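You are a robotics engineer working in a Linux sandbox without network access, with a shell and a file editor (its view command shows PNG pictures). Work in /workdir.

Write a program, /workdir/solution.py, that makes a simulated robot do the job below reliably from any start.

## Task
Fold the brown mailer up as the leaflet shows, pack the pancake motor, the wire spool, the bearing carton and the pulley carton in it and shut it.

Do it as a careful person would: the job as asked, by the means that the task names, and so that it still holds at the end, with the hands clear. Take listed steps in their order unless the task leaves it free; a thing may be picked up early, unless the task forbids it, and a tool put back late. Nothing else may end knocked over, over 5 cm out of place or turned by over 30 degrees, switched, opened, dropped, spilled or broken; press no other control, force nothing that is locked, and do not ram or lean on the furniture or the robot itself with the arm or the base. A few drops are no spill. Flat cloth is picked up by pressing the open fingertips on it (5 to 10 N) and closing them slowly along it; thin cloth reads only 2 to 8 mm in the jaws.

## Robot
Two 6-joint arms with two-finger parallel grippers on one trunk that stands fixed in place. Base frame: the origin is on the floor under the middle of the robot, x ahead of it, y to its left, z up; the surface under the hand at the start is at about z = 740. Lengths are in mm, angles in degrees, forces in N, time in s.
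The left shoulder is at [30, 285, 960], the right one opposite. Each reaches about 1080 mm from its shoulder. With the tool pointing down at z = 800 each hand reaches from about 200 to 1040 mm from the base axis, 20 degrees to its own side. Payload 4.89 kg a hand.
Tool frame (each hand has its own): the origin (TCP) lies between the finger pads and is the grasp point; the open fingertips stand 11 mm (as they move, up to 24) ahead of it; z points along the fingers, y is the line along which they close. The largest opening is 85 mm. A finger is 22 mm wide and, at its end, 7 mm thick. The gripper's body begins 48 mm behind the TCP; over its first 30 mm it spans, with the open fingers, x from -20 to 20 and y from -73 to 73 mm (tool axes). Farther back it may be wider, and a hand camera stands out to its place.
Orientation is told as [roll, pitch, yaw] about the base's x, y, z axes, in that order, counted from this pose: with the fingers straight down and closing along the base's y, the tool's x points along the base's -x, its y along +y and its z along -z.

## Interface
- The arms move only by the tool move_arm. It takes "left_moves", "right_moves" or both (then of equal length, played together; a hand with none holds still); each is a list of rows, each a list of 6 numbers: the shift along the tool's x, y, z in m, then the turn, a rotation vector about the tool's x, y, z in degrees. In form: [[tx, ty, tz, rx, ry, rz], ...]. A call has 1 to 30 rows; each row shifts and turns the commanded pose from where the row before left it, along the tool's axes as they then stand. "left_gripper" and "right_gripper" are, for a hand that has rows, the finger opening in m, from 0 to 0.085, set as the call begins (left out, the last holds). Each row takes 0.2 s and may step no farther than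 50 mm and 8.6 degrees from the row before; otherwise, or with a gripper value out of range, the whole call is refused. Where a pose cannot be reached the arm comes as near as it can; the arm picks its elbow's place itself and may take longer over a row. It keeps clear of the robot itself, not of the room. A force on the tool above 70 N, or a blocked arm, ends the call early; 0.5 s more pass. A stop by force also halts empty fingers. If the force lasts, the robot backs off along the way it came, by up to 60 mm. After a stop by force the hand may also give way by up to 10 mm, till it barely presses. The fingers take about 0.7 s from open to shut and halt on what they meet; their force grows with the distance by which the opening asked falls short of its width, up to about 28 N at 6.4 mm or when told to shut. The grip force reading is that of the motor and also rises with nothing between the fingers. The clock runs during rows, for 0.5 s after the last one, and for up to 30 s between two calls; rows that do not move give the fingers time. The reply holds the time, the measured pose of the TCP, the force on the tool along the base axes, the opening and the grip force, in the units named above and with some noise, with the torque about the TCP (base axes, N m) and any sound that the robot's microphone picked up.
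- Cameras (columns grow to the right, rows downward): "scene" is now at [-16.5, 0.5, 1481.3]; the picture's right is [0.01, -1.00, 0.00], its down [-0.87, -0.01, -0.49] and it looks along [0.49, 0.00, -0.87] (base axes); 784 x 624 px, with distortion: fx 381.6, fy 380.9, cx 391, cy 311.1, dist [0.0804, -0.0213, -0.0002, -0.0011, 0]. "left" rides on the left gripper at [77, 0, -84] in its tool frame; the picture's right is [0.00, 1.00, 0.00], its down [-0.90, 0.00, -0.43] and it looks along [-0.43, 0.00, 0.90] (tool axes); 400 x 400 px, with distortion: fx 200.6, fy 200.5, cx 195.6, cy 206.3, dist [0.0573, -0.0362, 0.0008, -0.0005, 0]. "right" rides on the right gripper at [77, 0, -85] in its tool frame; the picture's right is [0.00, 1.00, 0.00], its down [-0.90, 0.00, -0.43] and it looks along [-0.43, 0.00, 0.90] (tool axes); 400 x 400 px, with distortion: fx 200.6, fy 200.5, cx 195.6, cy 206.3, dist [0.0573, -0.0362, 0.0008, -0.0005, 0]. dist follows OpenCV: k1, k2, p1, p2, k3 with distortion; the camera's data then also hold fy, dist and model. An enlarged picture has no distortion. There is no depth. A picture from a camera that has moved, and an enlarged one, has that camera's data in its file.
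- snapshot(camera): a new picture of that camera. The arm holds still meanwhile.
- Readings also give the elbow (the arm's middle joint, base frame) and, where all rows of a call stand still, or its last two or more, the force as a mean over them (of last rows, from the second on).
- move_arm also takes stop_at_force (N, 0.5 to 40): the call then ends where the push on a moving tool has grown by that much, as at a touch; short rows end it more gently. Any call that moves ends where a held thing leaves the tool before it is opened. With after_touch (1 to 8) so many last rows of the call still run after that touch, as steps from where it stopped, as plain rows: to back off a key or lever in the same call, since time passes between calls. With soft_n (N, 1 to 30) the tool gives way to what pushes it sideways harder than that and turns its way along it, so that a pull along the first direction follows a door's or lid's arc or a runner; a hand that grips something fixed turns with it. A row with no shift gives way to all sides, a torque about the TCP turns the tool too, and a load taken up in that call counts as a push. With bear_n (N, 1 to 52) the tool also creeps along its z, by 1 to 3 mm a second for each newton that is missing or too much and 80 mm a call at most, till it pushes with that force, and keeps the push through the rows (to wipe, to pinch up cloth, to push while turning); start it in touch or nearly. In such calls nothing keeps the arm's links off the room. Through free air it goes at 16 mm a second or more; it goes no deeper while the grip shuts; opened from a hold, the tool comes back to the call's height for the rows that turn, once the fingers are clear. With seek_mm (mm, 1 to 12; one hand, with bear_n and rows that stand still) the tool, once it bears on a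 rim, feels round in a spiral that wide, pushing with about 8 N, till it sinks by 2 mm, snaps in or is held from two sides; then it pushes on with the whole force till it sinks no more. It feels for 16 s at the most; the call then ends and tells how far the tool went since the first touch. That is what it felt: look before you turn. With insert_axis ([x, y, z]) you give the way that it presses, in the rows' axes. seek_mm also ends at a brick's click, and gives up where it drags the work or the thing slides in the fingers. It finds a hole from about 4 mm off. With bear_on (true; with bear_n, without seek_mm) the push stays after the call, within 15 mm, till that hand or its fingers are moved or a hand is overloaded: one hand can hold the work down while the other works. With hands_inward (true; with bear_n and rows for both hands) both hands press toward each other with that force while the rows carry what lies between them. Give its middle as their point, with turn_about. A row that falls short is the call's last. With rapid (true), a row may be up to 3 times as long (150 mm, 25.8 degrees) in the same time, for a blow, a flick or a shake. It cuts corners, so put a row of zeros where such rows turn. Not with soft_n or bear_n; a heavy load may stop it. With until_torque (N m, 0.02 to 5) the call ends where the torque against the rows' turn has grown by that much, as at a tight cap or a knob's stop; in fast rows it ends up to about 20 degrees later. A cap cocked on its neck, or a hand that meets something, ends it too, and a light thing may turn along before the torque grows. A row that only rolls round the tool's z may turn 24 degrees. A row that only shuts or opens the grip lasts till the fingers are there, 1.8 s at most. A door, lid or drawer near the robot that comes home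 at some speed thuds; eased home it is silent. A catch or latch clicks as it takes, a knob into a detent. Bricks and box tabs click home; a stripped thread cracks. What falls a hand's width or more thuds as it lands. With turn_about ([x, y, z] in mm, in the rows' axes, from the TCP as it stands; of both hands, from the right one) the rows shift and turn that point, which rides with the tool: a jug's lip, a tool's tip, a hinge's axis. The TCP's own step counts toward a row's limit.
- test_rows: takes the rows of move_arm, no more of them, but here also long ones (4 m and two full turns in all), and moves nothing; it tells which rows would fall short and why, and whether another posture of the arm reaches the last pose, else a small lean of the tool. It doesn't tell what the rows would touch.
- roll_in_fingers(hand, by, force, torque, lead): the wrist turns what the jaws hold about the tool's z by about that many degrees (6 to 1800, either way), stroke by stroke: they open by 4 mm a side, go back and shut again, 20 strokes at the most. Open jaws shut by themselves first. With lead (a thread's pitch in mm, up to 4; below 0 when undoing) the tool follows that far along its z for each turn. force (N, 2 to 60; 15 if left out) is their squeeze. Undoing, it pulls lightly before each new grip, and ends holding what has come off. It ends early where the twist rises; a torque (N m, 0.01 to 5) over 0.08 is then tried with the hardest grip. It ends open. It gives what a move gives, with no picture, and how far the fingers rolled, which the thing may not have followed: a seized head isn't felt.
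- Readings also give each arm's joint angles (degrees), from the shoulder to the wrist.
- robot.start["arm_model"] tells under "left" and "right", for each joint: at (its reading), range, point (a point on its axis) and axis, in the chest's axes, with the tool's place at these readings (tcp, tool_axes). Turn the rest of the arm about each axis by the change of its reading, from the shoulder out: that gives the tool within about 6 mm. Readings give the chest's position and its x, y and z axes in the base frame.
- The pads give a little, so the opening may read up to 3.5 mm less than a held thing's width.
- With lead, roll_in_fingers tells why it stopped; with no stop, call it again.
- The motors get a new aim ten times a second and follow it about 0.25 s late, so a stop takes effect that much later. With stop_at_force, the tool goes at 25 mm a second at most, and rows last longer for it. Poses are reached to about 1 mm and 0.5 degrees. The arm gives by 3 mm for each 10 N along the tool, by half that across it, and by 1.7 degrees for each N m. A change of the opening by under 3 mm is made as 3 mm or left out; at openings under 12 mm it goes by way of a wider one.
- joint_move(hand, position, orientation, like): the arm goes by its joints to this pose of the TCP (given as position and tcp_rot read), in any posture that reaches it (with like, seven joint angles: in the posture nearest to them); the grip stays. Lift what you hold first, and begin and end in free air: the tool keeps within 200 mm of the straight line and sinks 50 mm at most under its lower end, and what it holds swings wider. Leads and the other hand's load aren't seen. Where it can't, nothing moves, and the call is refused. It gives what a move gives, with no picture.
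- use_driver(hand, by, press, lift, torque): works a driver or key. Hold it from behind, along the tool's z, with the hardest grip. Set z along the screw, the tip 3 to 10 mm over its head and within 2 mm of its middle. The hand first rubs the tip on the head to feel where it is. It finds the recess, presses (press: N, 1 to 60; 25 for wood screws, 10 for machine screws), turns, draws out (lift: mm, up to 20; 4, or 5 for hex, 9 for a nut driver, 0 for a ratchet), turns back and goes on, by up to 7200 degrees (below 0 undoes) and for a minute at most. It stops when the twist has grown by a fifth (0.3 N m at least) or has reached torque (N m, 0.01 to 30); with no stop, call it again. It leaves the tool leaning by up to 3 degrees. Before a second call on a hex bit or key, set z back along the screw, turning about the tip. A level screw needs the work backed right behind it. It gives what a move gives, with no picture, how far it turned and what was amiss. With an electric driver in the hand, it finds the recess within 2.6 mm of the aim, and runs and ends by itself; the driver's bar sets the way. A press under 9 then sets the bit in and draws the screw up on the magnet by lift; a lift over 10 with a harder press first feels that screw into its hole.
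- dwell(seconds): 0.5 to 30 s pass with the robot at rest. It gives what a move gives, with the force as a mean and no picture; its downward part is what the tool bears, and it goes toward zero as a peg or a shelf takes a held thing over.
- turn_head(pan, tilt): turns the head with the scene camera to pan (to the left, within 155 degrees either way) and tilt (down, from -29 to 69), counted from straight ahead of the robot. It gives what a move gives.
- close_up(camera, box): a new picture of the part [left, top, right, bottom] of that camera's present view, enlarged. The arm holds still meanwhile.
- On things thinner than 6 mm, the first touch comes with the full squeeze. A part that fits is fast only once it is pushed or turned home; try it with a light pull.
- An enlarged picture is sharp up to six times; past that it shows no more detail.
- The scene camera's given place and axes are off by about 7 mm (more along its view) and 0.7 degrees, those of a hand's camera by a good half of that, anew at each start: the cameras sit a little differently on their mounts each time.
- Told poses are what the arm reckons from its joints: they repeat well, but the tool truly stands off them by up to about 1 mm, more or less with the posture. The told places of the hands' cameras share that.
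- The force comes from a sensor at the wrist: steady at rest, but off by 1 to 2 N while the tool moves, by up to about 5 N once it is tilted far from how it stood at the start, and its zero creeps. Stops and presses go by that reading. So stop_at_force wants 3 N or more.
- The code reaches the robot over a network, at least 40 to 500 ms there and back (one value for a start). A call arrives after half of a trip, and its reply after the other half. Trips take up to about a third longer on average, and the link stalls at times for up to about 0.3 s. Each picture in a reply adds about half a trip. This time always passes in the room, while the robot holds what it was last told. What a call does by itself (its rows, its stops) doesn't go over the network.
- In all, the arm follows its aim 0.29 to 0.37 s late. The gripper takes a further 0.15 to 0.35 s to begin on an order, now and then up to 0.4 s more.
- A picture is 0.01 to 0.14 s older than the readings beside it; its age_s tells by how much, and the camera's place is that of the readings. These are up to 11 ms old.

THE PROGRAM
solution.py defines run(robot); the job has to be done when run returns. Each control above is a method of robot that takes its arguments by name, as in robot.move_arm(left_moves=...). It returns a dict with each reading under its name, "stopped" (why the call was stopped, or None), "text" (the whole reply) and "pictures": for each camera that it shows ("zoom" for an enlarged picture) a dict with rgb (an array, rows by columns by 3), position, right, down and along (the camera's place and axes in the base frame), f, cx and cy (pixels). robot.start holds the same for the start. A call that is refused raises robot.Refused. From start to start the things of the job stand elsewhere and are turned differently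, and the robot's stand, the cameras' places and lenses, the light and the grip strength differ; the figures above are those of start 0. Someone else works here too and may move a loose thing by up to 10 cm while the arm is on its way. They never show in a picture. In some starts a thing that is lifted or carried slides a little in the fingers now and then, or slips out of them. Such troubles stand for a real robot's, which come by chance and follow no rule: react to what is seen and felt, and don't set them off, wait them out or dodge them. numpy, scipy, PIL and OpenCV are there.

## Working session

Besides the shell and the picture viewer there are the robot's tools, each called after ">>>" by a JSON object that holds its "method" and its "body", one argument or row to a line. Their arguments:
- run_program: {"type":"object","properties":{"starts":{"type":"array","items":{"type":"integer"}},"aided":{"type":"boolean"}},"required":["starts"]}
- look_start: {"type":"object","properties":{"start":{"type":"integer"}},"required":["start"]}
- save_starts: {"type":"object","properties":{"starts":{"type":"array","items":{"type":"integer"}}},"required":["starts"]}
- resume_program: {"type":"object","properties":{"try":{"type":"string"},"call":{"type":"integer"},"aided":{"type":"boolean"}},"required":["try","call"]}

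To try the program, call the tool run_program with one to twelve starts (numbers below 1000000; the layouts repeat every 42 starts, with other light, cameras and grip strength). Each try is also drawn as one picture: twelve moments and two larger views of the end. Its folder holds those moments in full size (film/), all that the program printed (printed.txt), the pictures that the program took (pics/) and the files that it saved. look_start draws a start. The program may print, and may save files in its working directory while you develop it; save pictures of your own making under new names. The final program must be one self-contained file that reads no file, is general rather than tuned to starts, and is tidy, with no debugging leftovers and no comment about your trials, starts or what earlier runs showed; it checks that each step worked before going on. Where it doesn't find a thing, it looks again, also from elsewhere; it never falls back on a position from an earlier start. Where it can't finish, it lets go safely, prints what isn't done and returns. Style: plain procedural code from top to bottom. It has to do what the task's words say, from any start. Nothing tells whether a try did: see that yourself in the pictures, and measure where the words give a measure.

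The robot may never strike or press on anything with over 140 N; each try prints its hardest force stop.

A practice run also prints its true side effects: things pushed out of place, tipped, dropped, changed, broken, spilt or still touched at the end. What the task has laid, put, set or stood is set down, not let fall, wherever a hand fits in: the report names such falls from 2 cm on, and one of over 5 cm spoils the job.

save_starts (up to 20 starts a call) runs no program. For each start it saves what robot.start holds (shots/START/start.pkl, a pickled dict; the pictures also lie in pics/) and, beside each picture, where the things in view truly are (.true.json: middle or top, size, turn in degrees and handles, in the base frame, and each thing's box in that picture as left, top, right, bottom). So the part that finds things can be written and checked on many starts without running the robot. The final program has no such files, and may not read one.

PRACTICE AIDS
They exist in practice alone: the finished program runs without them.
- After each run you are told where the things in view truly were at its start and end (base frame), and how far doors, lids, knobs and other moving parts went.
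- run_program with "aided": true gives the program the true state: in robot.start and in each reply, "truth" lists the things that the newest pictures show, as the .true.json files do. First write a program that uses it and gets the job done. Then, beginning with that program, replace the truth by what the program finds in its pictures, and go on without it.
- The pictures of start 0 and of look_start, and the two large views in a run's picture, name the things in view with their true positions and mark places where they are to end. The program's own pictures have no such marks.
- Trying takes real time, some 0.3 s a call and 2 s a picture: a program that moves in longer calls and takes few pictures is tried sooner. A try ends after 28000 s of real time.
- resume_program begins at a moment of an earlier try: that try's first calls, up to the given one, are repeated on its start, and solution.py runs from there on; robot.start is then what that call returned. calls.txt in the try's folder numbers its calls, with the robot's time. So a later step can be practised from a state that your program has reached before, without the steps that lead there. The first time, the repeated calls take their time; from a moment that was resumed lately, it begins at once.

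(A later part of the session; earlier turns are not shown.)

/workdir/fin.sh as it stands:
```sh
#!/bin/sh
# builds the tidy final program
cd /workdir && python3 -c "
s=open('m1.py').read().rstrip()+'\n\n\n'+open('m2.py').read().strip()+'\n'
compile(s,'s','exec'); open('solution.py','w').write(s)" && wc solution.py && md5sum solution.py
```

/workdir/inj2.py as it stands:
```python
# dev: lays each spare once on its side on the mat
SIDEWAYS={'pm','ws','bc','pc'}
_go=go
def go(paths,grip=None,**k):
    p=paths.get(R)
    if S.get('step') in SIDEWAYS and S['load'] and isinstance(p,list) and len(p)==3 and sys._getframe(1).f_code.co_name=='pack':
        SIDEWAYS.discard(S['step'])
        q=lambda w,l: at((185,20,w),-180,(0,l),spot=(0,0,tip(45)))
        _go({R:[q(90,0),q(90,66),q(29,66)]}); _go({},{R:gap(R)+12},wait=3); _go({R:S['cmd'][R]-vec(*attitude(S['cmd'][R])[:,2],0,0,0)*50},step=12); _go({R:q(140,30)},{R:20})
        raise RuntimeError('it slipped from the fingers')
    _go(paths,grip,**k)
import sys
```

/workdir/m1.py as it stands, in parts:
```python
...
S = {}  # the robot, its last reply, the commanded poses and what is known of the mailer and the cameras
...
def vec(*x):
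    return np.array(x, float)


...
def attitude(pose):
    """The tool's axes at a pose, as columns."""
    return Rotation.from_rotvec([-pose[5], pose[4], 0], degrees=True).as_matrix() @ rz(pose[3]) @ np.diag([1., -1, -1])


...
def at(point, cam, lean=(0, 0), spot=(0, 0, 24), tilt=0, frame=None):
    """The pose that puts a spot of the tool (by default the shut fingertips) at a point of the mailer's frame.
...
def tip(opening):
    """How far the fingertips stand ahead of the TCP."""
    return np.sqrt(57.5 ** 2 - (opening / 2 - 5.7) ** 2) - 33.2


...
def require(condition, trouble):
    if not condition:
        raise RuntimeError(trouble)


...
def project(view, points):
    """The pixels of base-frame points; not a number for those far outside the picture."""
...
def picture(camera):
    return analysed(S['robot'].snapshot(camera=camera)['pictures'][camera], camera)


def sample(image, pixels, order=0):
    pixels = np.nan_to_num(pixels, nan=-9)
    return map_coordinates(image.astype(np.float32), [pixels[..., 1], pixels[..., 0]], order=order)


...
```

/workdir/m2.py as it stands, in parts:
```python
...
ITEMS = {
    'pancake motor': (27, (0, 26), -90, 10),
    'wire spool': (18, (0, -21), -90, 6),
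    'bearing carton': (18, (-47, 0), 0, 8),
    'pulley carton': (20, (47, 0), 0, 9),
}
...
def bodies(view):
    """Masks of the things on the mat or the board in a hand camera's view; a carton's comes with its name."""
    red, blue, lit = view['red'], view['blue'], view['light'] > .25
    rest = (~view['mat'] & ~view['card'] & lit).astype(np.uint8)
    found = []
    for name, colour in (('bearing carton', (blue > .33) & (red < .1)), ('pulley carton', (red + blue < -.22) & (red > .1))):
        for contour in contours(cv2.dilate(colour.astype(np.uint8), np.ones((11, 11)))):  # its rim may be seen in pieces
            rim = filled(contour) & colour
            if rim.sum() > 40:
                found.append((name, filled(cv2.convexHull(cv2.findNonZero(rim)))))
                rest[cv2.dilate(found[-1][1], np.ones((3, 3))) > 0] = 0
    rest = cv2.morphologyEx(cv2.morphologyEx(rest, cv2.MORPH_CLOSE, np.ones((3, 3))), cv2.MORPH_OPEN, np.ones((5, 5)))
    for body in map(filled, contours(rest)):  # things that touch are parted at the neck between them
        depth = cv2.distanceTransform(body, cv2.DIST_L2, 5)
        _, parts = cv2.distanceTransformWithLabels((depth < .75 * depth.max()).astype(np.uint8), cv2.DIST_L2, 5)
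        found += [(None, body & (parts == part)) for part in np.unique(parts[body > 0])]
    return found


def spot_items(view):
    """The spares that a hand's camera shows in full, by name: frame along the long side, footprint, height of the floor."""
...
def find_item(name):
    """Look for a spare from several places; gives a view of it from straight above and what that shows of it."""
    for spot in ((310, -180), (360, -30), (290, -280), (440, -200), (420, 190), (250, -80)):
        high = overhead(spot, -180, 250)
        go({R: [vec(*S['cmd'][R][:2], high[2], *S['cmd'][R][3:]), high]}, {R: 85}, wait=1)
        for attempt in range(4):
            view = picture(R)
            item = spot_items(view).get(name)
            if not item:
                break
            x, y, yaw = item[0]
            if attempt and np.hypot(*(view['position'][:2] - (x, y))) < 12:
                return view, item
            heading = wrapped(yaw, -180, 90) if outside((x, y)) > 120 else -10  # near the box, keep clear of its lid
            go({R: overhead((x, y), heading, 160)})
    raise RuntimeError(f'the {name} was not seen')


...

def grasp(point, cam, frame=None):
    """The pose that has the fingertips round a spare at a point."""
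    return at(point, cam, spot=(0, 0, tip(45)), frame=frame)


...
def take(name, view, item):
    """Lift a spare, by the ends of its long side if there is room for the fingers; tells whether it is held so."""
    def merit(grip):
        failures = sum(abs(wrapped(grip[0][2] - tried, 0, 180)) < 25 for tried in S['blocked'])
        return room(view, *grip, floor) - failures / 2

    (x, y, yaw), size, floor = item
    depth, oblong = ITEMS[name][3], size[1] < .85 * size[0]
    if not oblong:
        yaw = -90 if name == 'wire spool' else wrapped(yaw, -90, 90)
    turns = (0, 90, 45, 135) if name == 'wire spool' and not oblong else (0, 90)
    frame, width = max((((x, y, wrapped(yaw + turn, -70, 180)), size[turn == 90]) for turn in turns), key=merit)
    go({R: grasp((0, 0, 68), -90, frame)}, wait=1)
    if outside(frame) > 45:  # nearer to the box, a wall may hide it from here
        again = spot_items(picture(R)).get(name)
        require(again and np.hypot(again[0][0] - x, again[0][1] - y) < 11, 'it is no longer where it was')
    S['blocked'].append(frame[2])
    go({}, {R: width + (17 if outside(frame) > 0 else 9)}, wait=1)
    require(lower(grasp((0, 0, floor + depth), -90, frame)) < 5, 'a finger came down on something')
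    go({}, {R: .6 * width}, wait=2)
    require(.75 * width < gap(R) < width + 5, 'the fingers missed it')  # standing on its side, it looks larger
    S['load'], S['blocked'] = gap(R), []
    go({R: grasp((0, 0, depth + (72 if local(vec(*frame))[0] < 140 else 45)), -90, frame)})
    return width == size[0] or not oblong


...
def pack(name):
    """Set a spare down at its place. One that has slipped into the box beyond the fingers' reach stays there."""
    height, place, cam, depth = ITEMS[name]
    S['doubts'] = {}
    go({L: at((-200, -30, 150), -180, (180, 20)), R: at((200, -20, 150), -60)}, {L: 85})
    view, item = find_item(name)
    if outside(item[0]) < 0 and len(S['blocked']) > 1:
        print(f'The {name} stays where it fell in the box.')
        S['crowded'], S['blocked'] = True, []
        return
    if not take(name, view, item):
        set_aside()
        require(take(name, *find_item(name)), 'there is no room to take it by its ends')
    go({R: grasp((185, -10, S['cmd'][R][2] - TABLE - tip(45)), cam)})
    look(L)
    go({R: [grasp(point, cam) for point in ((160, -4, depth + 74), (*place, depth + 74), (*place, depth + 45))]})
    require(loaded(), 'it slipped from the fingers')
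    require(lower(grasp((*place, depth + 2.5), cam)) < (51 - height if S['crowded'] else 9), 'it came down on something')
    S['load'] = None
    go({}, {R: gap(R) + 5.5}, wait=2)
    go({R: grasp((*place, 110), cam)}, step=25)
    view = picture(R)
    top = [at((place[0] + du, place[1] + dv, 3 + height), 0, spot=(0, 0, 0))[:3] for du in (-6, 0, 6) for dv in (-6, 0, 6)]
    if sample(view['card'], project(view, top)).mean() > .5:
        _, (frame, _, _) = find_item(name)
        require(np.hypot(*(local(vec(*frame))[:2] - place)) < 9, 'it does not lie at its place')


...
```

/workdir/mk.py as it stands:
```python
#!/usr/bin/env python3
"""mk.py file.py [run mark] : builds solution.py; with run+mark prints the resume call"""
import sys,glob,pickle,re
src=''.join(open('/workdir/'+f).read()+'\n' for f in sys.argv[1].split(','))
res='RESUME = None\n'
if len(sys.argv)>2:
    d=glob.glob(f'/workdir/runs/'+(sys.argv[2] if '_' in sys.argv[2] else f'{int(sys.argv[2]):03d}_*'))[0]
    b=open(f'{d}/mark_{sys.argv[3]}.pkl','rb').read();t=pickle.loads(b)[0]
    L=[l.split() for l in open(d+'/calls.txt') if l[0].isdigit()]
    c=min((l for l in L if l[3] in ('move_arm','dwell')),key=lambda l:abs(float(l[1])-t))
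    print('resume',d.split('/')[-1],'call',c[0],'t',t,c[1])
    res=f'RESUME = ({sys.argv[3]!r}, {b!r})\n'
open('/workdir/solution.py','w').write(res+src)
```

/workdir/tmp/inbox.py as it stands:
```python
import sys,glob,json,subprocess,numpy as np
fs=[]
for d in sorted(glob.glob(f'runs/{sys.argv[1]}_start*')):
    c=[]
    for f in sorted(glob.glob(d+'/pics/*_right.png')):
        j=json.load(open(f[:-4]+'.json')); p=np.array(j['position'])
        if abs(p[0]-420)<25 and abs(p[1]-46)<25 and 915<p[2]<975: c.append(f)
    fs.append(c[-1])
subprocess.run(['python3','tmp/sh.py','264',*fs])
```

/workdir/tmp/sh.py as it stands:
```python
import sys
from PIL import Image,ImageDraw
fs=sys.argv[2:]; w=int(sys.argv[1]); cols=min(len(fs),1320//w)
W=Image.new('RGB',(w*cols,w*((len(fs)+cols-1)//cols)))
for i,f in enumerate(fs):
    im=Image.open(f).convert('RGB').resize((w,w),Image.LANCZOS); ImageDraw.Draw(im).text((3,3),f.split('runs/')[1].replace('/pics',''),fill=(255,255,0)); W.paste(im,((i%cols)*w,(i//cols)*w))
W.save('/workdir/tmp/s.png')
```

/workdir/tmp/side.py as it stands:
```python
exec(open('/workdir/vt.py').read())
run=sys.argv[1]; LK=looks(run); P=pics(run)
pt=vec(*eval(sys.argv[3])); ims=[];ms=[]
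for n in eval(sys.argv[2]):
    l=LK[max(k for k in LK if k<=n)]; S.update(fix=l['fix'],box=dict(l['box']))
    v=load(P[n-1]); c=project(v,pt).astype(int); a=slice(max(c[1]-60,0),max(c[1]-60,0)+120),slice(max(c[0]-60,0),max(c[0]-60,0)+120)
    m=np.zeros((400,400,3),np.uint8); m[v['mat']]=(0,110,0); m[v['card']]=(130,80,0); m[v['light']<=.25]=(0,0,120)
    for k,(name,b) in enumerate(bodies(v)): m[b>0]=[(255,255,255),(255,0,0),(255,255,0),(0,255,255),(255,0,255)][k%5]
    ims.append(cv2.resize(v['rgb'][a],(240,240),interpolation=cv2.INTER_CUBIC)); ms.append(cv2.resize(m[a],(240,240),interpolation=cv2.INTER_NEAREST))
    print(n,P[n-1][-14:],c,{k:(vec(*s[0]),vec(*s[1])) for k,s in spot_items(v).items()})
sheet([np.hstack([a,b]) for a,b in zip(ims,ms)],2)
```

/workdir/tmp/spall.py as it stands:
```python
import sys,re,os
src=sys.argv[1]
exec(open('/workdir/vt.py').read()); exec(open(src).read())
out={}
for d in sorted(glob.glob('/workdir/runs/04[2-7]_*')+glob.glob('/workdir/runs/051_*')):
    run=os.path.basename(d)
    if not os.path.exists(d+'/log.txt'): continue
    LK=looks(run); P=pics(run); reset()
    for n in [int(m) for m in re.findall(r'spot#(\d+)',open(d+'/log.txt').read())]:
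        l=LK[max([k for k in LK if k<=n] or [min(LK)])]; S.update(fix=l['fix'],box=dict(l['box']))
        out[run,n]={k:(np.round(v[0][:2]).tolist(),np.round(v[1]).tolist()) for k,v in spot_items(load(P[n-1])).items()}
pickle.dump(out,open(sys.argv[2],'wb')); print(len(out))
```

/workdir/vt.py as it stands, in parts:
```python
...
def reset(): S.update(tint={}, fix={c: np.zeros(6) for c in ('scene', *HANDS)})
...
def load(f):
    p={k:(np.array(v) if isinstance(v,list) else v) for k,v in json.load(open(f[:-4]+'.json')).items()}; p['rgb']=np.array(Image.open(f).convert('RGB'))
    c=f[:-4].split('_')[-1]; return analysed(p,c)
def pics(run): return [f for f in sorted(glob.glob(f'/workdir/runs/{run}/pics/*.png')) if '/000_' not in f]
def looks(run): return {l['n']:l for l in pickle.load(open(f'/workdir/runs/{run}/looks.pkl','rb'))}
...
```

View /workdir/tmp/s.png

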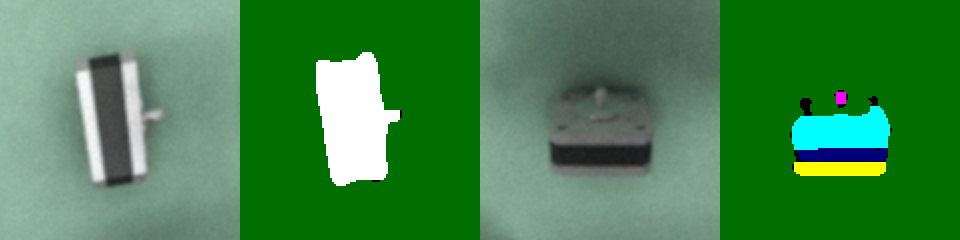

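```bash
cd /workdir && python3 - <<'E'
s=open('m2.py').read()
a=s[s.index("        again = spot_items(picture(R)).get(name)\n"):s.index("    S['blocked'].append")]
b="""        view = picture(R)
        again = spot_items(view).get(name)
        stays = np.hypot(again[0][0] - x, again[0][1] - y) < 11 if again else covered(view, (0, 0, floor + height), frame)
        require(stays, 'it is no longer where it was')
"""
s=s.replace(a,b)
a="    depth, oblong = ITEMS[name][3], size[1] < .85 * size[0]\n"; assert a in s
s=s.replace(a,"    height, _, _, depth = ITEMS[name]\n    oblong = size[1] < .85 * size[0]\n")
a=s[s.index("    view = picture(R)\n    top = [at("):s.index("        _, (frame, _, _) = find_item(name)")]
s=s.replace(a,"    if not covered(picture(R), (*place, 3 + height)):\n")
a="def grasp(point, cam, frame=None):"
b='''def covered(view, point, frame=None):
    """Whether a view shows something other than mat or card round a point."""
    patch = [at(vec(*point) + (du, dv, 0), 0, spot=(0, 0, 0), frame=frame)[:3] for du in (-6, 0, 6) for dv in (-6, 0, 6)]
    return sample(view['mat'] | view['card'], project(view, patch)).mean() < .5


'''
s=s.replace(a,b+a)
open('m2.py','w').write(s)
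E
cat > tmp/cov.py <<'E'
import os,re
exec(open('/workdir/vt.py').read())
def frac(view,point):
    patch=[at(vec(*point)+(du,dv,0),0,spot=(0,0,0))[:3] for du in (-6,0,6) for dv in (-6,0,6)]
    return sample(view['mat']|view['card'],project(view,patch)).mean()
N=dict(pm='pancake motor',ws='wire spool',bc='bearing carton',pc='pulley carton')
for d in sorted(glob.glob('/workdir/runs/044_*')+glob.glob('/workdir/runs/046_*')):
    run=os.path.basename(d); LK=looks(run); P=pics(run); reset(); s=run
    for n,l in LK.items():
        if l['step'] in N:
            S.update(fix=l['fix'],box=dict(l['box'])); h,pl,_,_=ITEMS[N[l['step']]]
            if P[n].endswith('right.png'): s+=f" {l['step']}{frac(load(P[n]),(*pl,3+h)):.2f}"
    print(s)
for d in sorted(glob.glob('/workdir/runs/048_*')+glob.glob('/workdir/runs/050_*')+glob.glob('/workdir/runs/045_*')):
    reset(); S['box']=dict(x=420,y=170,yaw=-90); s=os.path.basename(d)
    for f in pics(os.path.basename(d))[25:]:
        if not f.endswith('right.png'): continue
        p=np.array(json.load(open(f[:-4]+'.json'))['position'])
        for k,n in N.items():
            h,pl,cam,_=ITEMS[n]; c=at((*pl,110),cam,spot=(77,0,tip(45)+0))[:3]; c=grasp((*pl,110),cam); c=c[:3]+attitude(c)@vec(77,0,-85)
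            if np.linalg.norm(p-c)<12:
                v=load(f); S['box'].update(x=420+p[0]-c[0],y=170+p[1]-c[1]); s+=f" {k}{frac(v,(*pl,3+h)):.2f}"; S['box'].update(x=420,y=170)
    print(s)
E
python3 tmp/cov.py; ./mk.py m1.py,m2.py,dev.py,inj2.py 044_start16 pm
```

```text
044_start16 pm0.00 ws0.00 bc0.00 pc0.00
044_start18 pm0.00 ws0.00 bc0.00 pc0.00
044_start54 pm0.00 ws0.00 bc0.00 pc0.00
046_start16 pm0.00 ws0.00 bc0.00 pc0.00
045_start20 pm0.00 ws0.00 bc0.00 pc0.33
045_start21 pm0.00 ws0.00 bc0.00 pc0.00
045_start22 pm0.00 ws0.00 bc0.00 pc0.00
045_start23 pm0.00
045_start24 pm0.00 ws0.00 bc0.00 pc0.33
048_start25 pm0.00 ws0.00 bc0.00 pc0.00
048_start26 pm0.00 ws0.00 bc0.00 pc0.00
048_start27 pm0.00 ws0.00 bc0.00 pc0.33
048_start28 pm0.00 ws0.00 bc0.00 pc0.33
048_start29 pm0.00 ws0.00 bc0.00 pc0.33
050_start30 pm0.00 ws0.00 bc0.00 pc0.33
050_start31 pm0.00 ws0.00 bc0.00 pc0.11
050_start32 pm0.00 ws0.00 bc0.00 pc0.33
050_start33 pm0.00 ws0.00 bc0.00 pc0.00
050_start34 pm0.00 ws0.00 bc0.00 pc0.00
resume 044_start16 call 225 t 404.2 404.2
```

>>> {"method": "resume_program", "body": {
  "try": "044_start16",
  "call": 225,
  "aided": true
}}

```text
start 16: the program ran to its end; ended at 699 s after 172 calls; force stops 0; side effects: none; picture: runs/053_start16/film.png
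truly, at the start (base frame, mm): brown mailer middle [319.0, 134.0, 741.0], turned -84.0 degrees; pancake motor middle [409.0, -129.0, 764.0], turned -80.0 degrees; brown mailer inside top [323.0, 134.0, 743.0], turned -84.0 degrees; wire spool middle [423.0, -204.0, 758.0], turned -80.0 degrees; bearing carton middle [327.0, -144.0, 758.0], turned -80.0 degrees; pulley carton middle [340.0, -219.0, 759.0], turned -80.0 degrees; brown mailer tuck flap middle [567.0, 161.0, 741.0], turned to -0.0 degrees (shut 90.0, open 0.0); brown mailer lid middle [487.0, 152.0, 741.0], turned to -0.0 degrees (shut 90.0, open 0.0); brown mailer right lid wing middle [499.0, 50.0, 741.0], turned to 0.0 degrees (shut 90.0, open 0.0); mailer leaflet middle [789.0, 166.0, 873.0], turned -94.0 degrees; brown mailer left lid wing middle [477.0, 255.0, 741.0], turned to 0.0 degrees (shut 90.0, open 0.0); brown mailer back wall middle [404.0, 143.0, 741.0], turned to -0.0 degrees (shut 90.0, open 0.0); brown mailer right back ear middle [415.0, 29.0, 741.0], turned to 0.0 degrees (shut 90.0, open 0.0); brown mailer left back ear middle [390.0, 257.0, 741.0], turned to 0.0 degrees (shut 90.0, open 0.0); brown mailer right outer wall middle [332.0, 12.0, 741.0], turned to -0.0 degrees (shut 90.0, open 0.0); brown mailer right wall top middle [335.0, -20.0, 741.0], turned to 0.0 degrees (shut 90.0, open 0.0)
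truly, at the end (base frame, mm): brown mailer middle [419.0, 170.0, 741.0], turned -90.0 degrees; pancake motor middle [441.0, 169.0, 764.0], turned 90.0 degrees; brown mailer inside top [423.0, 170.0, 743.0], turned -90.0 degrees; wire spool middle [444.0, -30.0, 762.0], turned 171.0 degrees; bearing carton middle [327.0, -144.0, 758.0], turned -80.0 degrees; pulley carton middle [340.0, -219.0, 759.0], turned -80.0 degrees; brown mailer left lid wing middle [512.0, 274.0, 843.0], turned to 0.2 degrees (shut 90.0, open 0.0); spares board middle [375.0, -174.0, 744.0], turned -80.0 degrees; brown mailer right lid wing middle [512.0, 67.0, 843.0], turned to 0.6 degrees (shut 90.0, open 0.0); brown mailer left wall top middle [419.0, 260.0, 799.0], turned to 93.7 degrees (shut 90.0, open 0.0); brown mailer right wall top middle [420.0, 80.0, 799.0], turned to 92.5 degrees (shut 90.0, open 0.0); brown mailer left outer wall middle [419.0, 264.0, 771.0], turned to 89.5 degrees (shut 90.0, open 0.0); brown mailer right outer wall middle [420.0, 77.0, 771.0], turned to 89.5 degrees (shut 90.0, open 0.0); brown mailer left inner wall middle [419.0, 257.0, 771.0], turned to 85.6 degrees (shut 90.0, open 0.0); brown mailer right inner wall middle [420.0, 84.0, 771.0], turned to 86.8 degrees (shut 90.0, open 0.0); brown mailer right front ear middle [388.0, 80.0, 769.0], turned to 89.5 degrees (shut 90.0, open 0.0)
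truly, parts that move: brown mailer tuck flap turns from 90 (shut) to 0 (open) degrees: -0 at the start, -0 to 10.3 on the way, 10.3 at the end; brown mailer lid turns from 90 (shut) to 0 (open) degrees: -0 at the start, -38.9 to -0 on the way, -38.9 at the end; brown mailer right lid wing turns from 90 (shut) to 0 (open) degrees: 0 at the start, 0 to 0.6 on the way, 0.6 at the end; brown mailer left lid wing turns from 90 (shut) to 0 (open) degrees: 0 at the start, 0 to 0.2 on the way, 0.2 at the end; brown mailer back wall turns from 90 (shut) to 0 (open) degrees: -0 at the start, -0 to 89.3 on the way, 89.3 at the end; brown mailer right back ear turns from 90 (shut) to 0 (open) degrees: 0 at the start, 0 to 89.5 on the way, 89.5 at the end; brown mailer left back ear turns from 90 (shut) to 0 (open) degrees: 0 at the start, 0 to 89.5 on the way, 89.5 at the end; brown mailer right outer wall turns from 90 (shut) to 0 (open) degrees: -0 at the start, -0 to 89.5 on the way, 89.5 at the end
Trying to pack the pancake motor: it slipped from the fingers.
Trying to pack the wire spool: it slipped from the fingers.
Trying to pack the wire spool: the wire spool was not seen.
Trying to pack the wire spool: the wire spool was not seen.
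Trying to pack the wire spool: the wire spool was not seen.
Trying to pack the wire spool: the wire spool was not seen.
Not done: pack the wire spool; pack the bearing carton; pack the pulley carton; fold the left wing in; fold the right wing in; fold the tuck flap; lower the lid; tuck the lid in.
```

```bash
cd /workdir && grep -A14 "== ws" runs/053_start16/log.txt | sed -n 11,26p | cut -c1-100; n=$(grep -A3 "== ws" runs/053_start16/log.txt | grep -o "spot#[0-9]*" | sed -n 4p | tr -dc 0-9); python3 tmp/side.py 053_start16 "range($n,$n+4)" '(444,-30,762)' | cut -c1-250
```

```text
  spot#18
  spot#19
  spot#20
  spot#21 [42.1 28.7]f0e[ 0.5 -4.9  0. ]
  spot#22
  spot#23 [46.3 33.9]f0e[4.2 3.3 0. ]
  spot#24
  spot#25
  FAIL the wire spool was not seen ['pack:941']
== let 555
== see 562
  look#27 q0.92 d[-0.2 -0.2 -0.1] err[ 0.9 -0.4  0.1] front=86/90 back=88 lid=-39/-39 tuck=9/10
== ws 569
  spot#28
  spot#29
  spot#30
18 /343_right.png [299 213] {'bearing carton': (array([ 327. , -146.2,   99.7]), array([46. , 29.7])), 'pulley carton': (array([ 340.3, -218.7,   99.4]), array([42.8, 29.8]))}
19 /345_right.png [196 180] {'bearing carton': (array([ 328.1, -141.6,  100.8]), array([49.8, 31.8])), 'pancake motor': (array([447.2, 176.6,  90.9]), array([45.8, 33.1]))}
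20 /347_right.png [364 227] {'bearing carton': (array([ 325.6, -148. ,  102. ]), array([48.3, 30.6])), 'pulley carton': (array([ 332.3, -227.2,  129.7]), array([47.4, 25.7]))}
21 /350_right.png [343 115] {'wire spool': (array([444.5, -34.9,   0.5]), array([42.1, 28.7]))}
```

View /workdir/tmp/s.png

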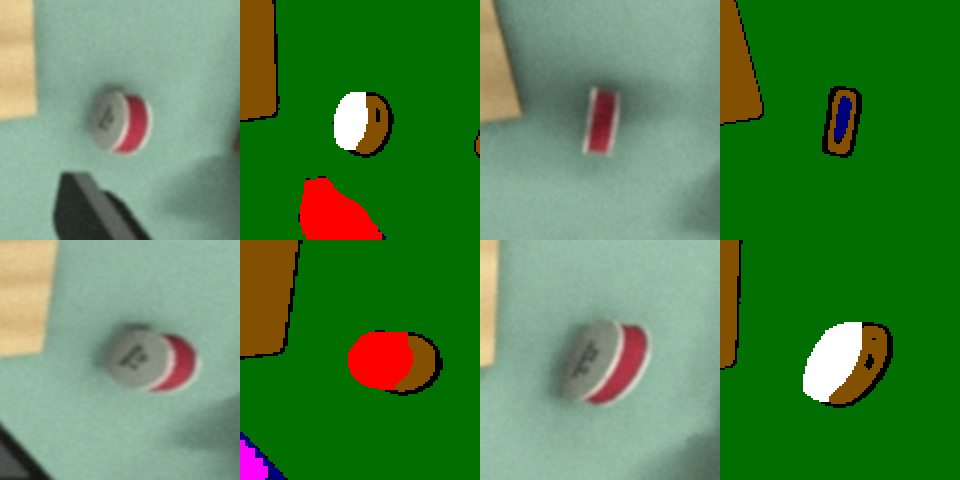

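```bash
cd /workdir && cp m2.py tmp/m2_v3a.py && python3 - <<'E'
s=open('m2.py').read()
a="""    rest = (~view['mat'] & ~view['card'] & lit).astype(np.uint8)
"""
b="""    wire = (red > .35) & (blue > .05)
    rest = (~view['mat'] & ~view['card'] & lit | wire).astype(np.uint8)
"""
assert a in s; s=s.replace(a,b)
open('m2.py','w').write(s)
E
sed -i "s/runs\/051_\*/runs\/05[13]_*/" tmp/spall.py; python3 tmp/spall.py tmp/m2_v3a.py tmp/o2.pkl & python3 tmp/spall.py m2.py tmp/o3.pkl; wait; cat > tmp/cmp.py <<'E'
import pickle,numpy as np
a,b=[pickle.load(open(f'/workdir/tmp/{f}.pkl','rb')) for f in ('o2','o3')]
for k in a:
    if k[0].startswith('053') and k[1]>26 or k[0].startswith('051') and k[1]>15: continue
    d={n.split()[1][:4]+n[0]:(a[k].get(n),b[k].get(n)) for n in {*a[k],*b[k]} if not (a[k].get(n) and b[k].get(n)) or np.abs(np.array(a[k][n])-b[k][n]).max()>3}
    if d: print(k[0][1:3],k[0][9:],k[1],str(d).replace('.0','').replace("'",''))
E
python3 tmp/cmp.py | cut -c1-130
```

```text
330
330
42 1 31 {spoow: (([401, -221], [45, 44]), ([397, -221], [54, 44]))}
42 3 31 {spoow: (([411, -196], [44, 44]), ([408, -195], [53, 44]))}
42 5 33 {spoow: (([427, -248], [46, 44]), ([423, -247], [55, 44]))}
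42 9 33 {spoow: (([445, -202], [47, 44]), ([441, -202], [55, 44]))}
43 10 33 {spoow: (([426, -216], [44, 44]), ([421, -216], [54, 44]))}
43 11 33 {spoow: (([412, -198], [46, 44]), ([408, -199], [55, 44]))}
43 13 33 {spoow: (([391, -217], [44, 43]), ([386, -217], [53, 43]))}
43 15 31 {spoow: (([431, -204], [43, 42]), ([429, -203], [47, 43]))}
43 15 33 {spoow: (([432, -203], [45, 43]), ([427, -204], [54, 43]))}
43 4 31 {spoow: (([436, -233], [45, 43]), ([431, -232], [55, 43]))}
43 6 33 {spoow: (([403, -200], [46, 44]), ([398, -200], [55, 44]))}
44 16 38 {spoow: (([423, -205], [43, 43]), ([422, -206], [47, 44]))}
44 18 36 {spoow: (([424, -218], [43, 42]), ([422, -218], [47, 42]))}
44 18 37 {spoow: (([424, -218], [43, 43]), ([423, -217], [47, 43]))}
44 18 43 {spoow: (([424, -218], [43, 43]), ([422, -218], [47, 43]))}
44 54 30 {spoow: (([409, -193], [44, 44]), ([409, -191], [48, 44]))}
46 16 8 {spoow: (([423, -205], [46, 45]), ([423, -201], [53, 45]))}
46 16 19 {spoow: (([408, 36], [46, 45]), ([407, 30], [58, 45]))}
46 16 21 {spoow: (([412, 45], [45, 44]), ([412, 42], [50, 45]))}
46 16 31 {spoow: (([397, 168], [46, 46]), ([397, 166], [50, 46]))}
46 16 36 {spoow: (([397, 168], [45, 44]), ([397, 164], [52, 45]))}
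46 16 45 {spoow: (([397, 168], [45, 44]), ([399, 165], [52, 45]))}
46 16 57 {spoow: (([398, 168], [46, 45]), ([398, 163], [58, 45]))}
47 16 47 {spoow: (([399, 136], [47, 39]), ([399, 134], [47, 43]))}
47 16 56 {spoow: (([399, 136], [47, 40]), ([399, 133], [47, 44]))}
51 16 8 {spoow: (([423, -205], [46, 43]), ([423, -202], [53, 43]))}
53 16 19 {spoow: (None, ([446, -29], [50, 23]))}
53 16 21 {spoow: (([445, -35], [42, 29]), ([446, -25], [48, 46]))}
53 16 22 {spoow: (None, ([444, -30], [44, 23]))}
53 16 23 {spoow: (([448, -27], [46, 34]), None)}
53 16 24 {spoow: (None, ([444, -31], [44, 22]))}
53 16 25 {spoow: (None, ([450, -26], [60, 27]))}
```

```bash
cd /workdir; ./mk.py m1.py,m2.py,dev.py,inj2.py 044_start16 pm
```

```text
resume 044_start16 call 225 t 404.2 404.2
```

>>> {"method": "resume_program", "body": {
  "try": "044_start16",
  "call": 225,
  "aided": true
}}

```text
start 16: the program ran to its end; ended at 835 s after 236 calls; force stops 0; side effects: none; picture: runs/054_start16/film.png
truly, at the start (base frame, mm): brown mailer middle [319.0, 134.0, 741.0], turned -84.0 degrees; pancake motor middle [409.0, -129.0, 764.0], turned -80.0 degrees; brown mailer inside top [323.0, 134.0, 743.0], turned -84.0 degrees; wire spool middle [423.0, -204.0, 758.0], turned -80.0 degrees; bearing carton middle [327.0, -144.0, 758.0], turned -80.0 degrees; pulley carton middle [340.0, -219.0, 759.0], turned -80.0 degrees; brown mailer tuck flap middle [567.0, 161.0, 741.0], turned to -0.0 degrees (shut 90.0, open 0.0); brown mailer lid middle [487.0, 152.0, 741.0], turned to -0.0 degrees (shut 90.0, open 0.0); brown mailer right lid wing middle [499.0, 50.0, 741.0], turned to 0.0 degrees (shut 90.0, open 0.0); mailer leaflet middle [789.0, 166.0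, 873.0], turned -94.0 degrees; brown mailer left lid wing middle [477.0, 255.0, 741.0], turned to 0.0 degrees (shut 90.0, open 0.0); brown mailer back wall middle [404.0, 143.0, 741.0], turned to -0.0 degrees (shut 90.0, open 0.0); brown mailer right back ear middle [415.0, 29.0, 741.0], turned to 0.0 degrees (shut 90.0, open 0.0); brown mailer left back ear middle [390.0, 257.0, 741.0], turned to 0.0 degrees (shut 90.0, open 0.0); brown mailer right outer wall middle [332.0, 12.0, 741.0], turned to -0.0 degrees (shut 90.0, open 0.0); brown mailer right wall top middle [335.0, -20.0, 741.0], turned to 0.0 degrees (shut 90.0, open 0.0)
truly, at the end (base frame, mm): brown mailer middle [412.0, 170.0, 741.0], turned -90.0 degrees; spares board middle [375.0, -174.0, 744.0], turned -80.0 degrees; brown mailer left wall top middle [413.0, 260.0, 799.0], turned to 93.1 degrees (shut 90.0, open 0.0); brown mailer right wall top middle [412.0, 80.0, 799.0], turned to 92.3 degrees (shut 90.0, open 0.0); brown mailer left outer wall middle [413.0, 263.0, 771.0], turned to 89.5 degrees (shut 90.0, open 0.0); brown mailer right outer wall middle [412.0, 76.0, 771.0], turned to 89.5 degrees (shut 90.0, open 0.0); brown mailer left lid wing middle [413.0, 252.0, 776.0], turned to 90.4 degrees (shut 90.0, open 0.0); brown mailer left inner wall middle [413.0, 256.0, 771.0], turned to 86.2 degrees (shut 90.0, open 0.0); brown mailer right lid wing middle [412.0, 88.0, 776.0], turned to 91.4 degrees (shut 90.0, open 0.0); brown mailer right inner wall middle [412.0, 83.0, 771.0], turned to 87.0 degrees (shut 90.0, open 0.0); blue shop towel middle [519.0, 677.0, 754.0], its own corners [[542.0, 669.0, 741.0], [575.0, 736.0, 743.0], [553.0, 696.0, 761.0], [436.0, 594.0, 741.0]], 29%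 lying open; brown mailer lid middle [413.0, 170.0, 797.0], turned to 91.2 degrees (shut 90.0, open 0.0); brown mailer back wall middle [468.0, 169.0, 771.0], turned to 91.1 degrees (shut 90.0, open 0.0); brown mailer tuck flap middle [358.0, 170.0, 769.0], turned to 88.3 degrees (shut 90.0, open 0.0); brown mailer front wall middle [355.0, 170.0, 770.0], turned to 89.3 degrees (shut 90.0, open 0.0)
truly, parts that move: brown mailer tuck flap turns from 90 (shut) to 0 (open) degrees: -0 at the start, -0 to 115.5 on the way, 88.3 at the end; brown mailer lid turns from 90 (shut) to 0 (open) degrees: -0 at the start, -42.5 to 91.3 on the way, 91.2 at the end; brown mailer right lid wing turns from 90 (shut) to 0 (open) degrees: 0 at the start, 0 to 155.4 on the way, 91.4 at the end; brown mailer left lid wing turns from 90 (shut) to 0 (open) degrees: 0 at the start, 0 to 155.1 on the way, 90.4 at the end; brown mailer back wall turns from 90 (shut) to 0 (open) degrees: -0 at the start, -0 to 91.3 on the way, 91.1 at the end; brown mailer right back ear turns from 90 (shut) to 0 (open) degrees: 0 at the start, 0 to 89.5 on the way, 89.5 at the end; brown mailer left back ear turns from 90 (shut) to 0 (open) degrees: 0 at the start, 0 to 89.5 on the way, 89.5 at the end; brown mailer right outer wall turns from 90 (shut) to 0 (open) degrees: -0 at the start, -0 to 90.4 on the way, 89.5 at the end
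Trying to pack the pancake motor: it slipped from the fingers.
Trying to pack the wire spool: it slipped from the fingers.
Trying to pack the bearing carton: it slipped from the fingers.
Trying to pack the pulley carton: it slipped from the fingers.
The mailer is folded, packed and shut.
```

```bash
cd /workdir && grep -E "spot#" runs/054_start16/log.txt | awk 'NF>1' | cut -c3-60 | tr '\n' ';' | tr -s ' '; echo; grep " pc " runs/054_start16/moves.txt | tail -1 | grep -oE "(PM|WS|BC|PC)\[[^]]*\]y[-0-9]*t[0-9]*" | tr '\n' ' '; python3 tmp/inbox.py 054; cp tmp/s.png tmp/a.png
```

```text
spot#1 [44. 42.7]f9e[-3. -3.3 -0.1];spot#2 [41.7 40.5]f9e[ 0.9 -1. 0.4];spot#3 [41.1 40.1]f9e[-3.3 -1.8 0.9];spot#7 [41.8 30.1]f0e[5.1 9.4 0.7];spot#8 [43.5 28.8]f0e[-0.9 0.5 -0.6];spot#12 [45.6 43.7]f9e[-1.1 -0.6 0. ];spot#13 [44.4 43.6]f9e[ 0.7 -0.9 0. ];spot#14 [45.8 44. ]f9e[-1.1 -0.7 0. ];spot#18 [58. 45.2]f0e[-3.6 -6.2 0. ];spot#19 [44.9 43.9]f0e[-1. -0.4 0. ];spot#20 [48.4 44.7]f0e[-2.5 -0.4 0. ];spot#23 [45.6 29.8]f9e[-0.2 -1.8 -0.4];spot#24 [46. 29.2]f9e[ 0.5 -0.8 -0.2];spot#25 [45.5 33.5]f9e[-3. -0.9 0.3];spot#29 [56.7 26.6]f0e[0.3 3.3 7.1];spot#30 [49.6 20.3]f0e[-0.7 -1. 0.7];spot#31 [48.8 27.7]f0e[-0. 1. 1.3];spot#34 [42.1 29.7]f9e[-0.1 0.7 -0.1];spot#35 [43. 27.7]f9e[ 0.8 -0.7 0.5];spot#36 [42.7 34.2]f9e[-3. -1. 1.2];spot#40 [54. 26.]f0e[-1.4 1.1 10.8];spot#41 [44.2 22.1]f0e[ 0.1 -0.8 -0.7];spot#42 [43.4 27.4]f0e[ 0.3 0.6 -2.5];
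PM[ 0.8 21.6 24. ]y90t90 WS[ -0.5 -22.4  12. ]y130t0 BC[-48.4  -2.   18. ]y179t90 PC[46.6 -3.8 17. ]y-180t90 
```

View /workdir/tmp/a.png

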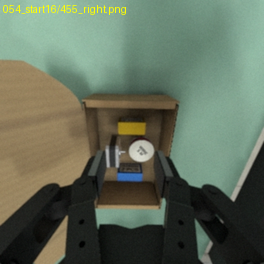

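```bash
cd /workdir; echo "UNTIL='ws'" > tmp/until.py; ./mk.py m1.py,m2.py,dev.py,tmp/until.py 053_start16 ws2
```

```text
resume 053_start16 call 297 t 523.1 523.1
```

>>> {"method": "resume_program", "body": {
  "try": "053_start16",
  "call": 297,
  "aided": true
}}

```text
start 16: the program ran to its end; ended at 557 s after 21 calls; force stops 0; side effects: none; picture: runs/055_start16/film.png
truly, at the start (base frame, mm): brown mailer middle [319.0, 134.0, 741.0], turned -84.0 degrees; pancake motor middle [409.0, -129.0, 764.0], turned -80.0 degrees; brown mailer inside top [323.0, 134.0, 743.0], turned -84.0 degrees; wire spool middle [423.0, -204.0, 758.0], turned -80.0 degrees; bearing carton middle [327.0, -144.0, 758.0], turned -80.0 degrees; pulley carton middle [340.0, -219.0, 759.0], turned -80.0 degrees; brown mailer tuck flap middle [567.0, 161.0, 741.0], turned to -0.0 degrees (shut 90.0, open 0.0); brown mailer lid middle [487.0, 152.0, 741.0], turned to -0.0 degrees (shut 90.0, open 0.0); brown mailer right lid wing middle [499.0, 50.0, 741.0], turned to 0.0 degrees (shut 90.0, open 0.0); mailer leaflet middle [789.0, 166.0, 873.0], turned -94.0 degrees; brown mailer left lid wing middle [477.0, 255.0, 741.0], turned to 0.0 degrees (shut 90.0, open 0.0); brown mailer back wall middle [404.0, 143.0, 741.0], turned to -0.0 degrees (shut 90.0, open 0.0); brown mailer right back ear middle [415.0, 29.0, 741.0], turned to 0.0 degrees (shut 90.0, open 0.0); brown mailer left back ear middle [390.0, 257.0, 741.0], turned to 0.0 degrees (shut 90.0, open 0.0); brown mailer right outer wall middle [332.0, 12.0, 741.0], turned to -0.0 degrees (shut 90.0, open 0.0); brown mailer right wall top middle [335.0, -20.0, 741.0], turned to 0.0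 degrees (shut 90.0, open 0.0)
truly, at the end (base frame, mm): brown mailer middle [419.0, 170.0, 741.0], turned -90.0 degrees; pancake motor middle [445.0, 169.0, 764.0], turned 90.0 degrees; brown mailer inside top [423.0, 170.0, 743.0], turned -90.0 degrees; wire spool middle [395.0, 170.0, 765.0], turned 90.0 degrees; bearing carton middle [327.0, -144.0, 758.0], turned -80.0 degrees; pulley carton middle [340.0, -219.0, 759.0], turned -80.0 degrees; brown mailer front wall middle [363.0, 170.0, 770.0], turned to 89.8 degrees (shut 90.0, open 0.0); brown mailer right wall top middle [420.0, 80.0, 799.0], turned to 92.5 degrees (shut 90.0, open 0.0); brown mailer left wall top middle [419.0, 260.0, 799.0], turned to 93.7 degrees (shut 90.0, open 0.0); brown mailer lid middle [512.0, 171.0, 842.0], turned to -38.9 degrees (shut 90.0, open 0.0); brown mailer back wall middle [476.0, 170.0, 771.0], turned to 89.3 degrees (shut 90.0, open 0.0); brown mailer right inner wall middle [420.0, 84.0, 771.0], turned to 86.8 degrees (shut 90.0, open 0.0); brown mailer left inner wall middle [419.0, 257.0, 771.0], turned to 85.6 degrees (shut 90.0, open 0.0); brown mailer right front ear middle [388.0, 80.0, 769.0], turned to 89.5 degrees (shut 90.0, open 0.0); brown mailer right outer wall middle [420.0, 77.0, 771.0], turned to 89.5 degrees (shut 90.0, open 0.0); brown mailer left outer wall middle [419.0, 264.0, 771.0], turned to 89.5 degrees (shut 90.0, open 0.0)
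truly, parts that move: brown mailer tuck flap turns from 90 (shut) to 0 (open) degrees: -0 at the start, -0 to 10.3 on the way, 10.3 at the end; brown mailer lid turns from 90 (shut) to 0 (open) degrees: -0 at the start, -38.9 to -0 on the way, -38.9 at the end; brown mailer right lid wing turns from 90 (shut) to 0 (open) degrees: 0 at the start, 0 to 0.6 on the way, 0.6 at the end; brown mailer left lid wing turns from 90 (shut) to 0 (open) degrees: 0 at the start, 0 to 0.2 on the way, 0.2 at the end; brown mailer back wall turns from 90 (shut) to 0 (open) degrees: -0 at the start, -0 to 89.3 on the way, 89.3 at the end; brown mailer right back ear turns from 90 (shut) to 0 (open) degrees: 0 at the start, 0 to 89.5 on the way, 89.5 at the end; brown mailer left back ear turns from 90 (shut) to 0 (open) degrees: 0 at the start, 0 to 89.5 on the way, 89.5 at the end; brown mailer right outer wall turns from 90 (shut) to 0 (open) degrees: -0 at the start, -0 to 89.5 on the way, 89.5 at the end
```

```bash
cd /workdir && ./mk.py m1.py,m2.py,dev.py && python3 mock.py 5 2>&1 | tail -2; ./fin.sh; cp solution.py tmp/final_v3.py; diff tmp/final_v2.py solution.py; awk 'length>125' solution.py | wc -l; python3 -m pyflakes solution.py 2>&1 | head
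```

```text
The mailer is folded, packed and shut.
total time 607 calls 274
 1146  7364 52105 solution.py
9b289d3a38f6bdca865e00f95ee8f185  solution.py
793c793,794
<     rest = (~view['mat'] & ~view['card'] & lit).astype(np.uint8)
---
>     wire = (red > .35) & (blue > .05)
>     rest = (~view['mat'] & ~view['card'] & lit | wire).astype(np.uint8)
825c826,828
<             name = 'wire spool' if cv2.contourArea(outline) < .87 * np.prod(cv2.minAreaRect(outline)[1]) else 'pancake motor'
---
>             square = cv2.contourArea(outline) > .87 * np.prod(cv2.minAreaRect(outline)[1])
>             dark, bright = np.percentile(view['light'][body > 0], (25, 90))  # the motor's side has a black band
>             name = 'pancake motor' if square or dark < .6 * bright else 'wire spool'
847c850,851
<         go({R: overhead(spot, -180, 250)}, {R: 85}, wait=1)
---
>         high = overhead(spot, -180, 250)
>         go({R: [vec(*S['cmd'][R][:2], high[2], *S['cmd'][R][3:]), high]}, {R: 85}, wait=1)
856c860
<             heading = wrapped(yaw, -180, 90) if outside((x, y)) > 95 else -10  # near the box, keep clear of its lid
---
>             heading = wrapped(yaw, -180, 90) if outside((x, y)) > 120 else -10  # near the box, keep clear of its lid
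871a876,881
> def covered(view, point, frame=None):
>     """Whether a view shows something other than mat or card round a point."""
>     patch = [at(vec(*point) + (du, dv, 0), 0, spot=(0, 0, 0), frame=frame)[:3] for du in (-6, 0, 6) for dv in (-6, 0, 6)]
>     return sample(view['mat'] | view['card'], project(view, patch)).mean() < .5
> 
> 
890c900,901
<     depth, oblong = ITEMS[name][3], size[1] < .85 * size[0]
---
>     height, _, _, depth = ITEMS[name]
>     oblong = size[1] < .85 * size[0]
897,898c908,911
<         again = spot_items(picture(R)).get(name)
<         require(again and np.hypot(again[0][0] - x, again[0][1] - y) < 11, 'it is no longer where it was')
---
>         view = picture(R)
>         again = spot_items(view).get(name)
>         stays = np.hypot(again[0][0] - x, again[0][1] - y) < 11 if again else covered(view, (0, 0, floor + height), frame)
>         require(stays, 'it is no longer where it was')
902,903c915,916
<     go({}, {R: width - 11}, wait=2)
<     require(abs(gap(R) - width) < 5, 'the fingers missed it')
---
>     go({}, {R: .6 * width}, wait=2)
>     require(.75 * width < gap(R) < width + 5, 'the fingers missed it')  # standing on its side, it looks larger
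943,945c956
<     view = picture(R)
<     top = [at((place[0] + du, place[1] + dv, 3 + height), 0, spot=(0, 0, 0))[:3] for du in (-6, 0, 6) for dv in (-6, 0, 6)]
<     if sample(view['card'], project(view, top)).mean() > .5:
---
>     if not covered(picture(R), (*place, 3 + height)):
0
python3.13: No module named pyflakes
```

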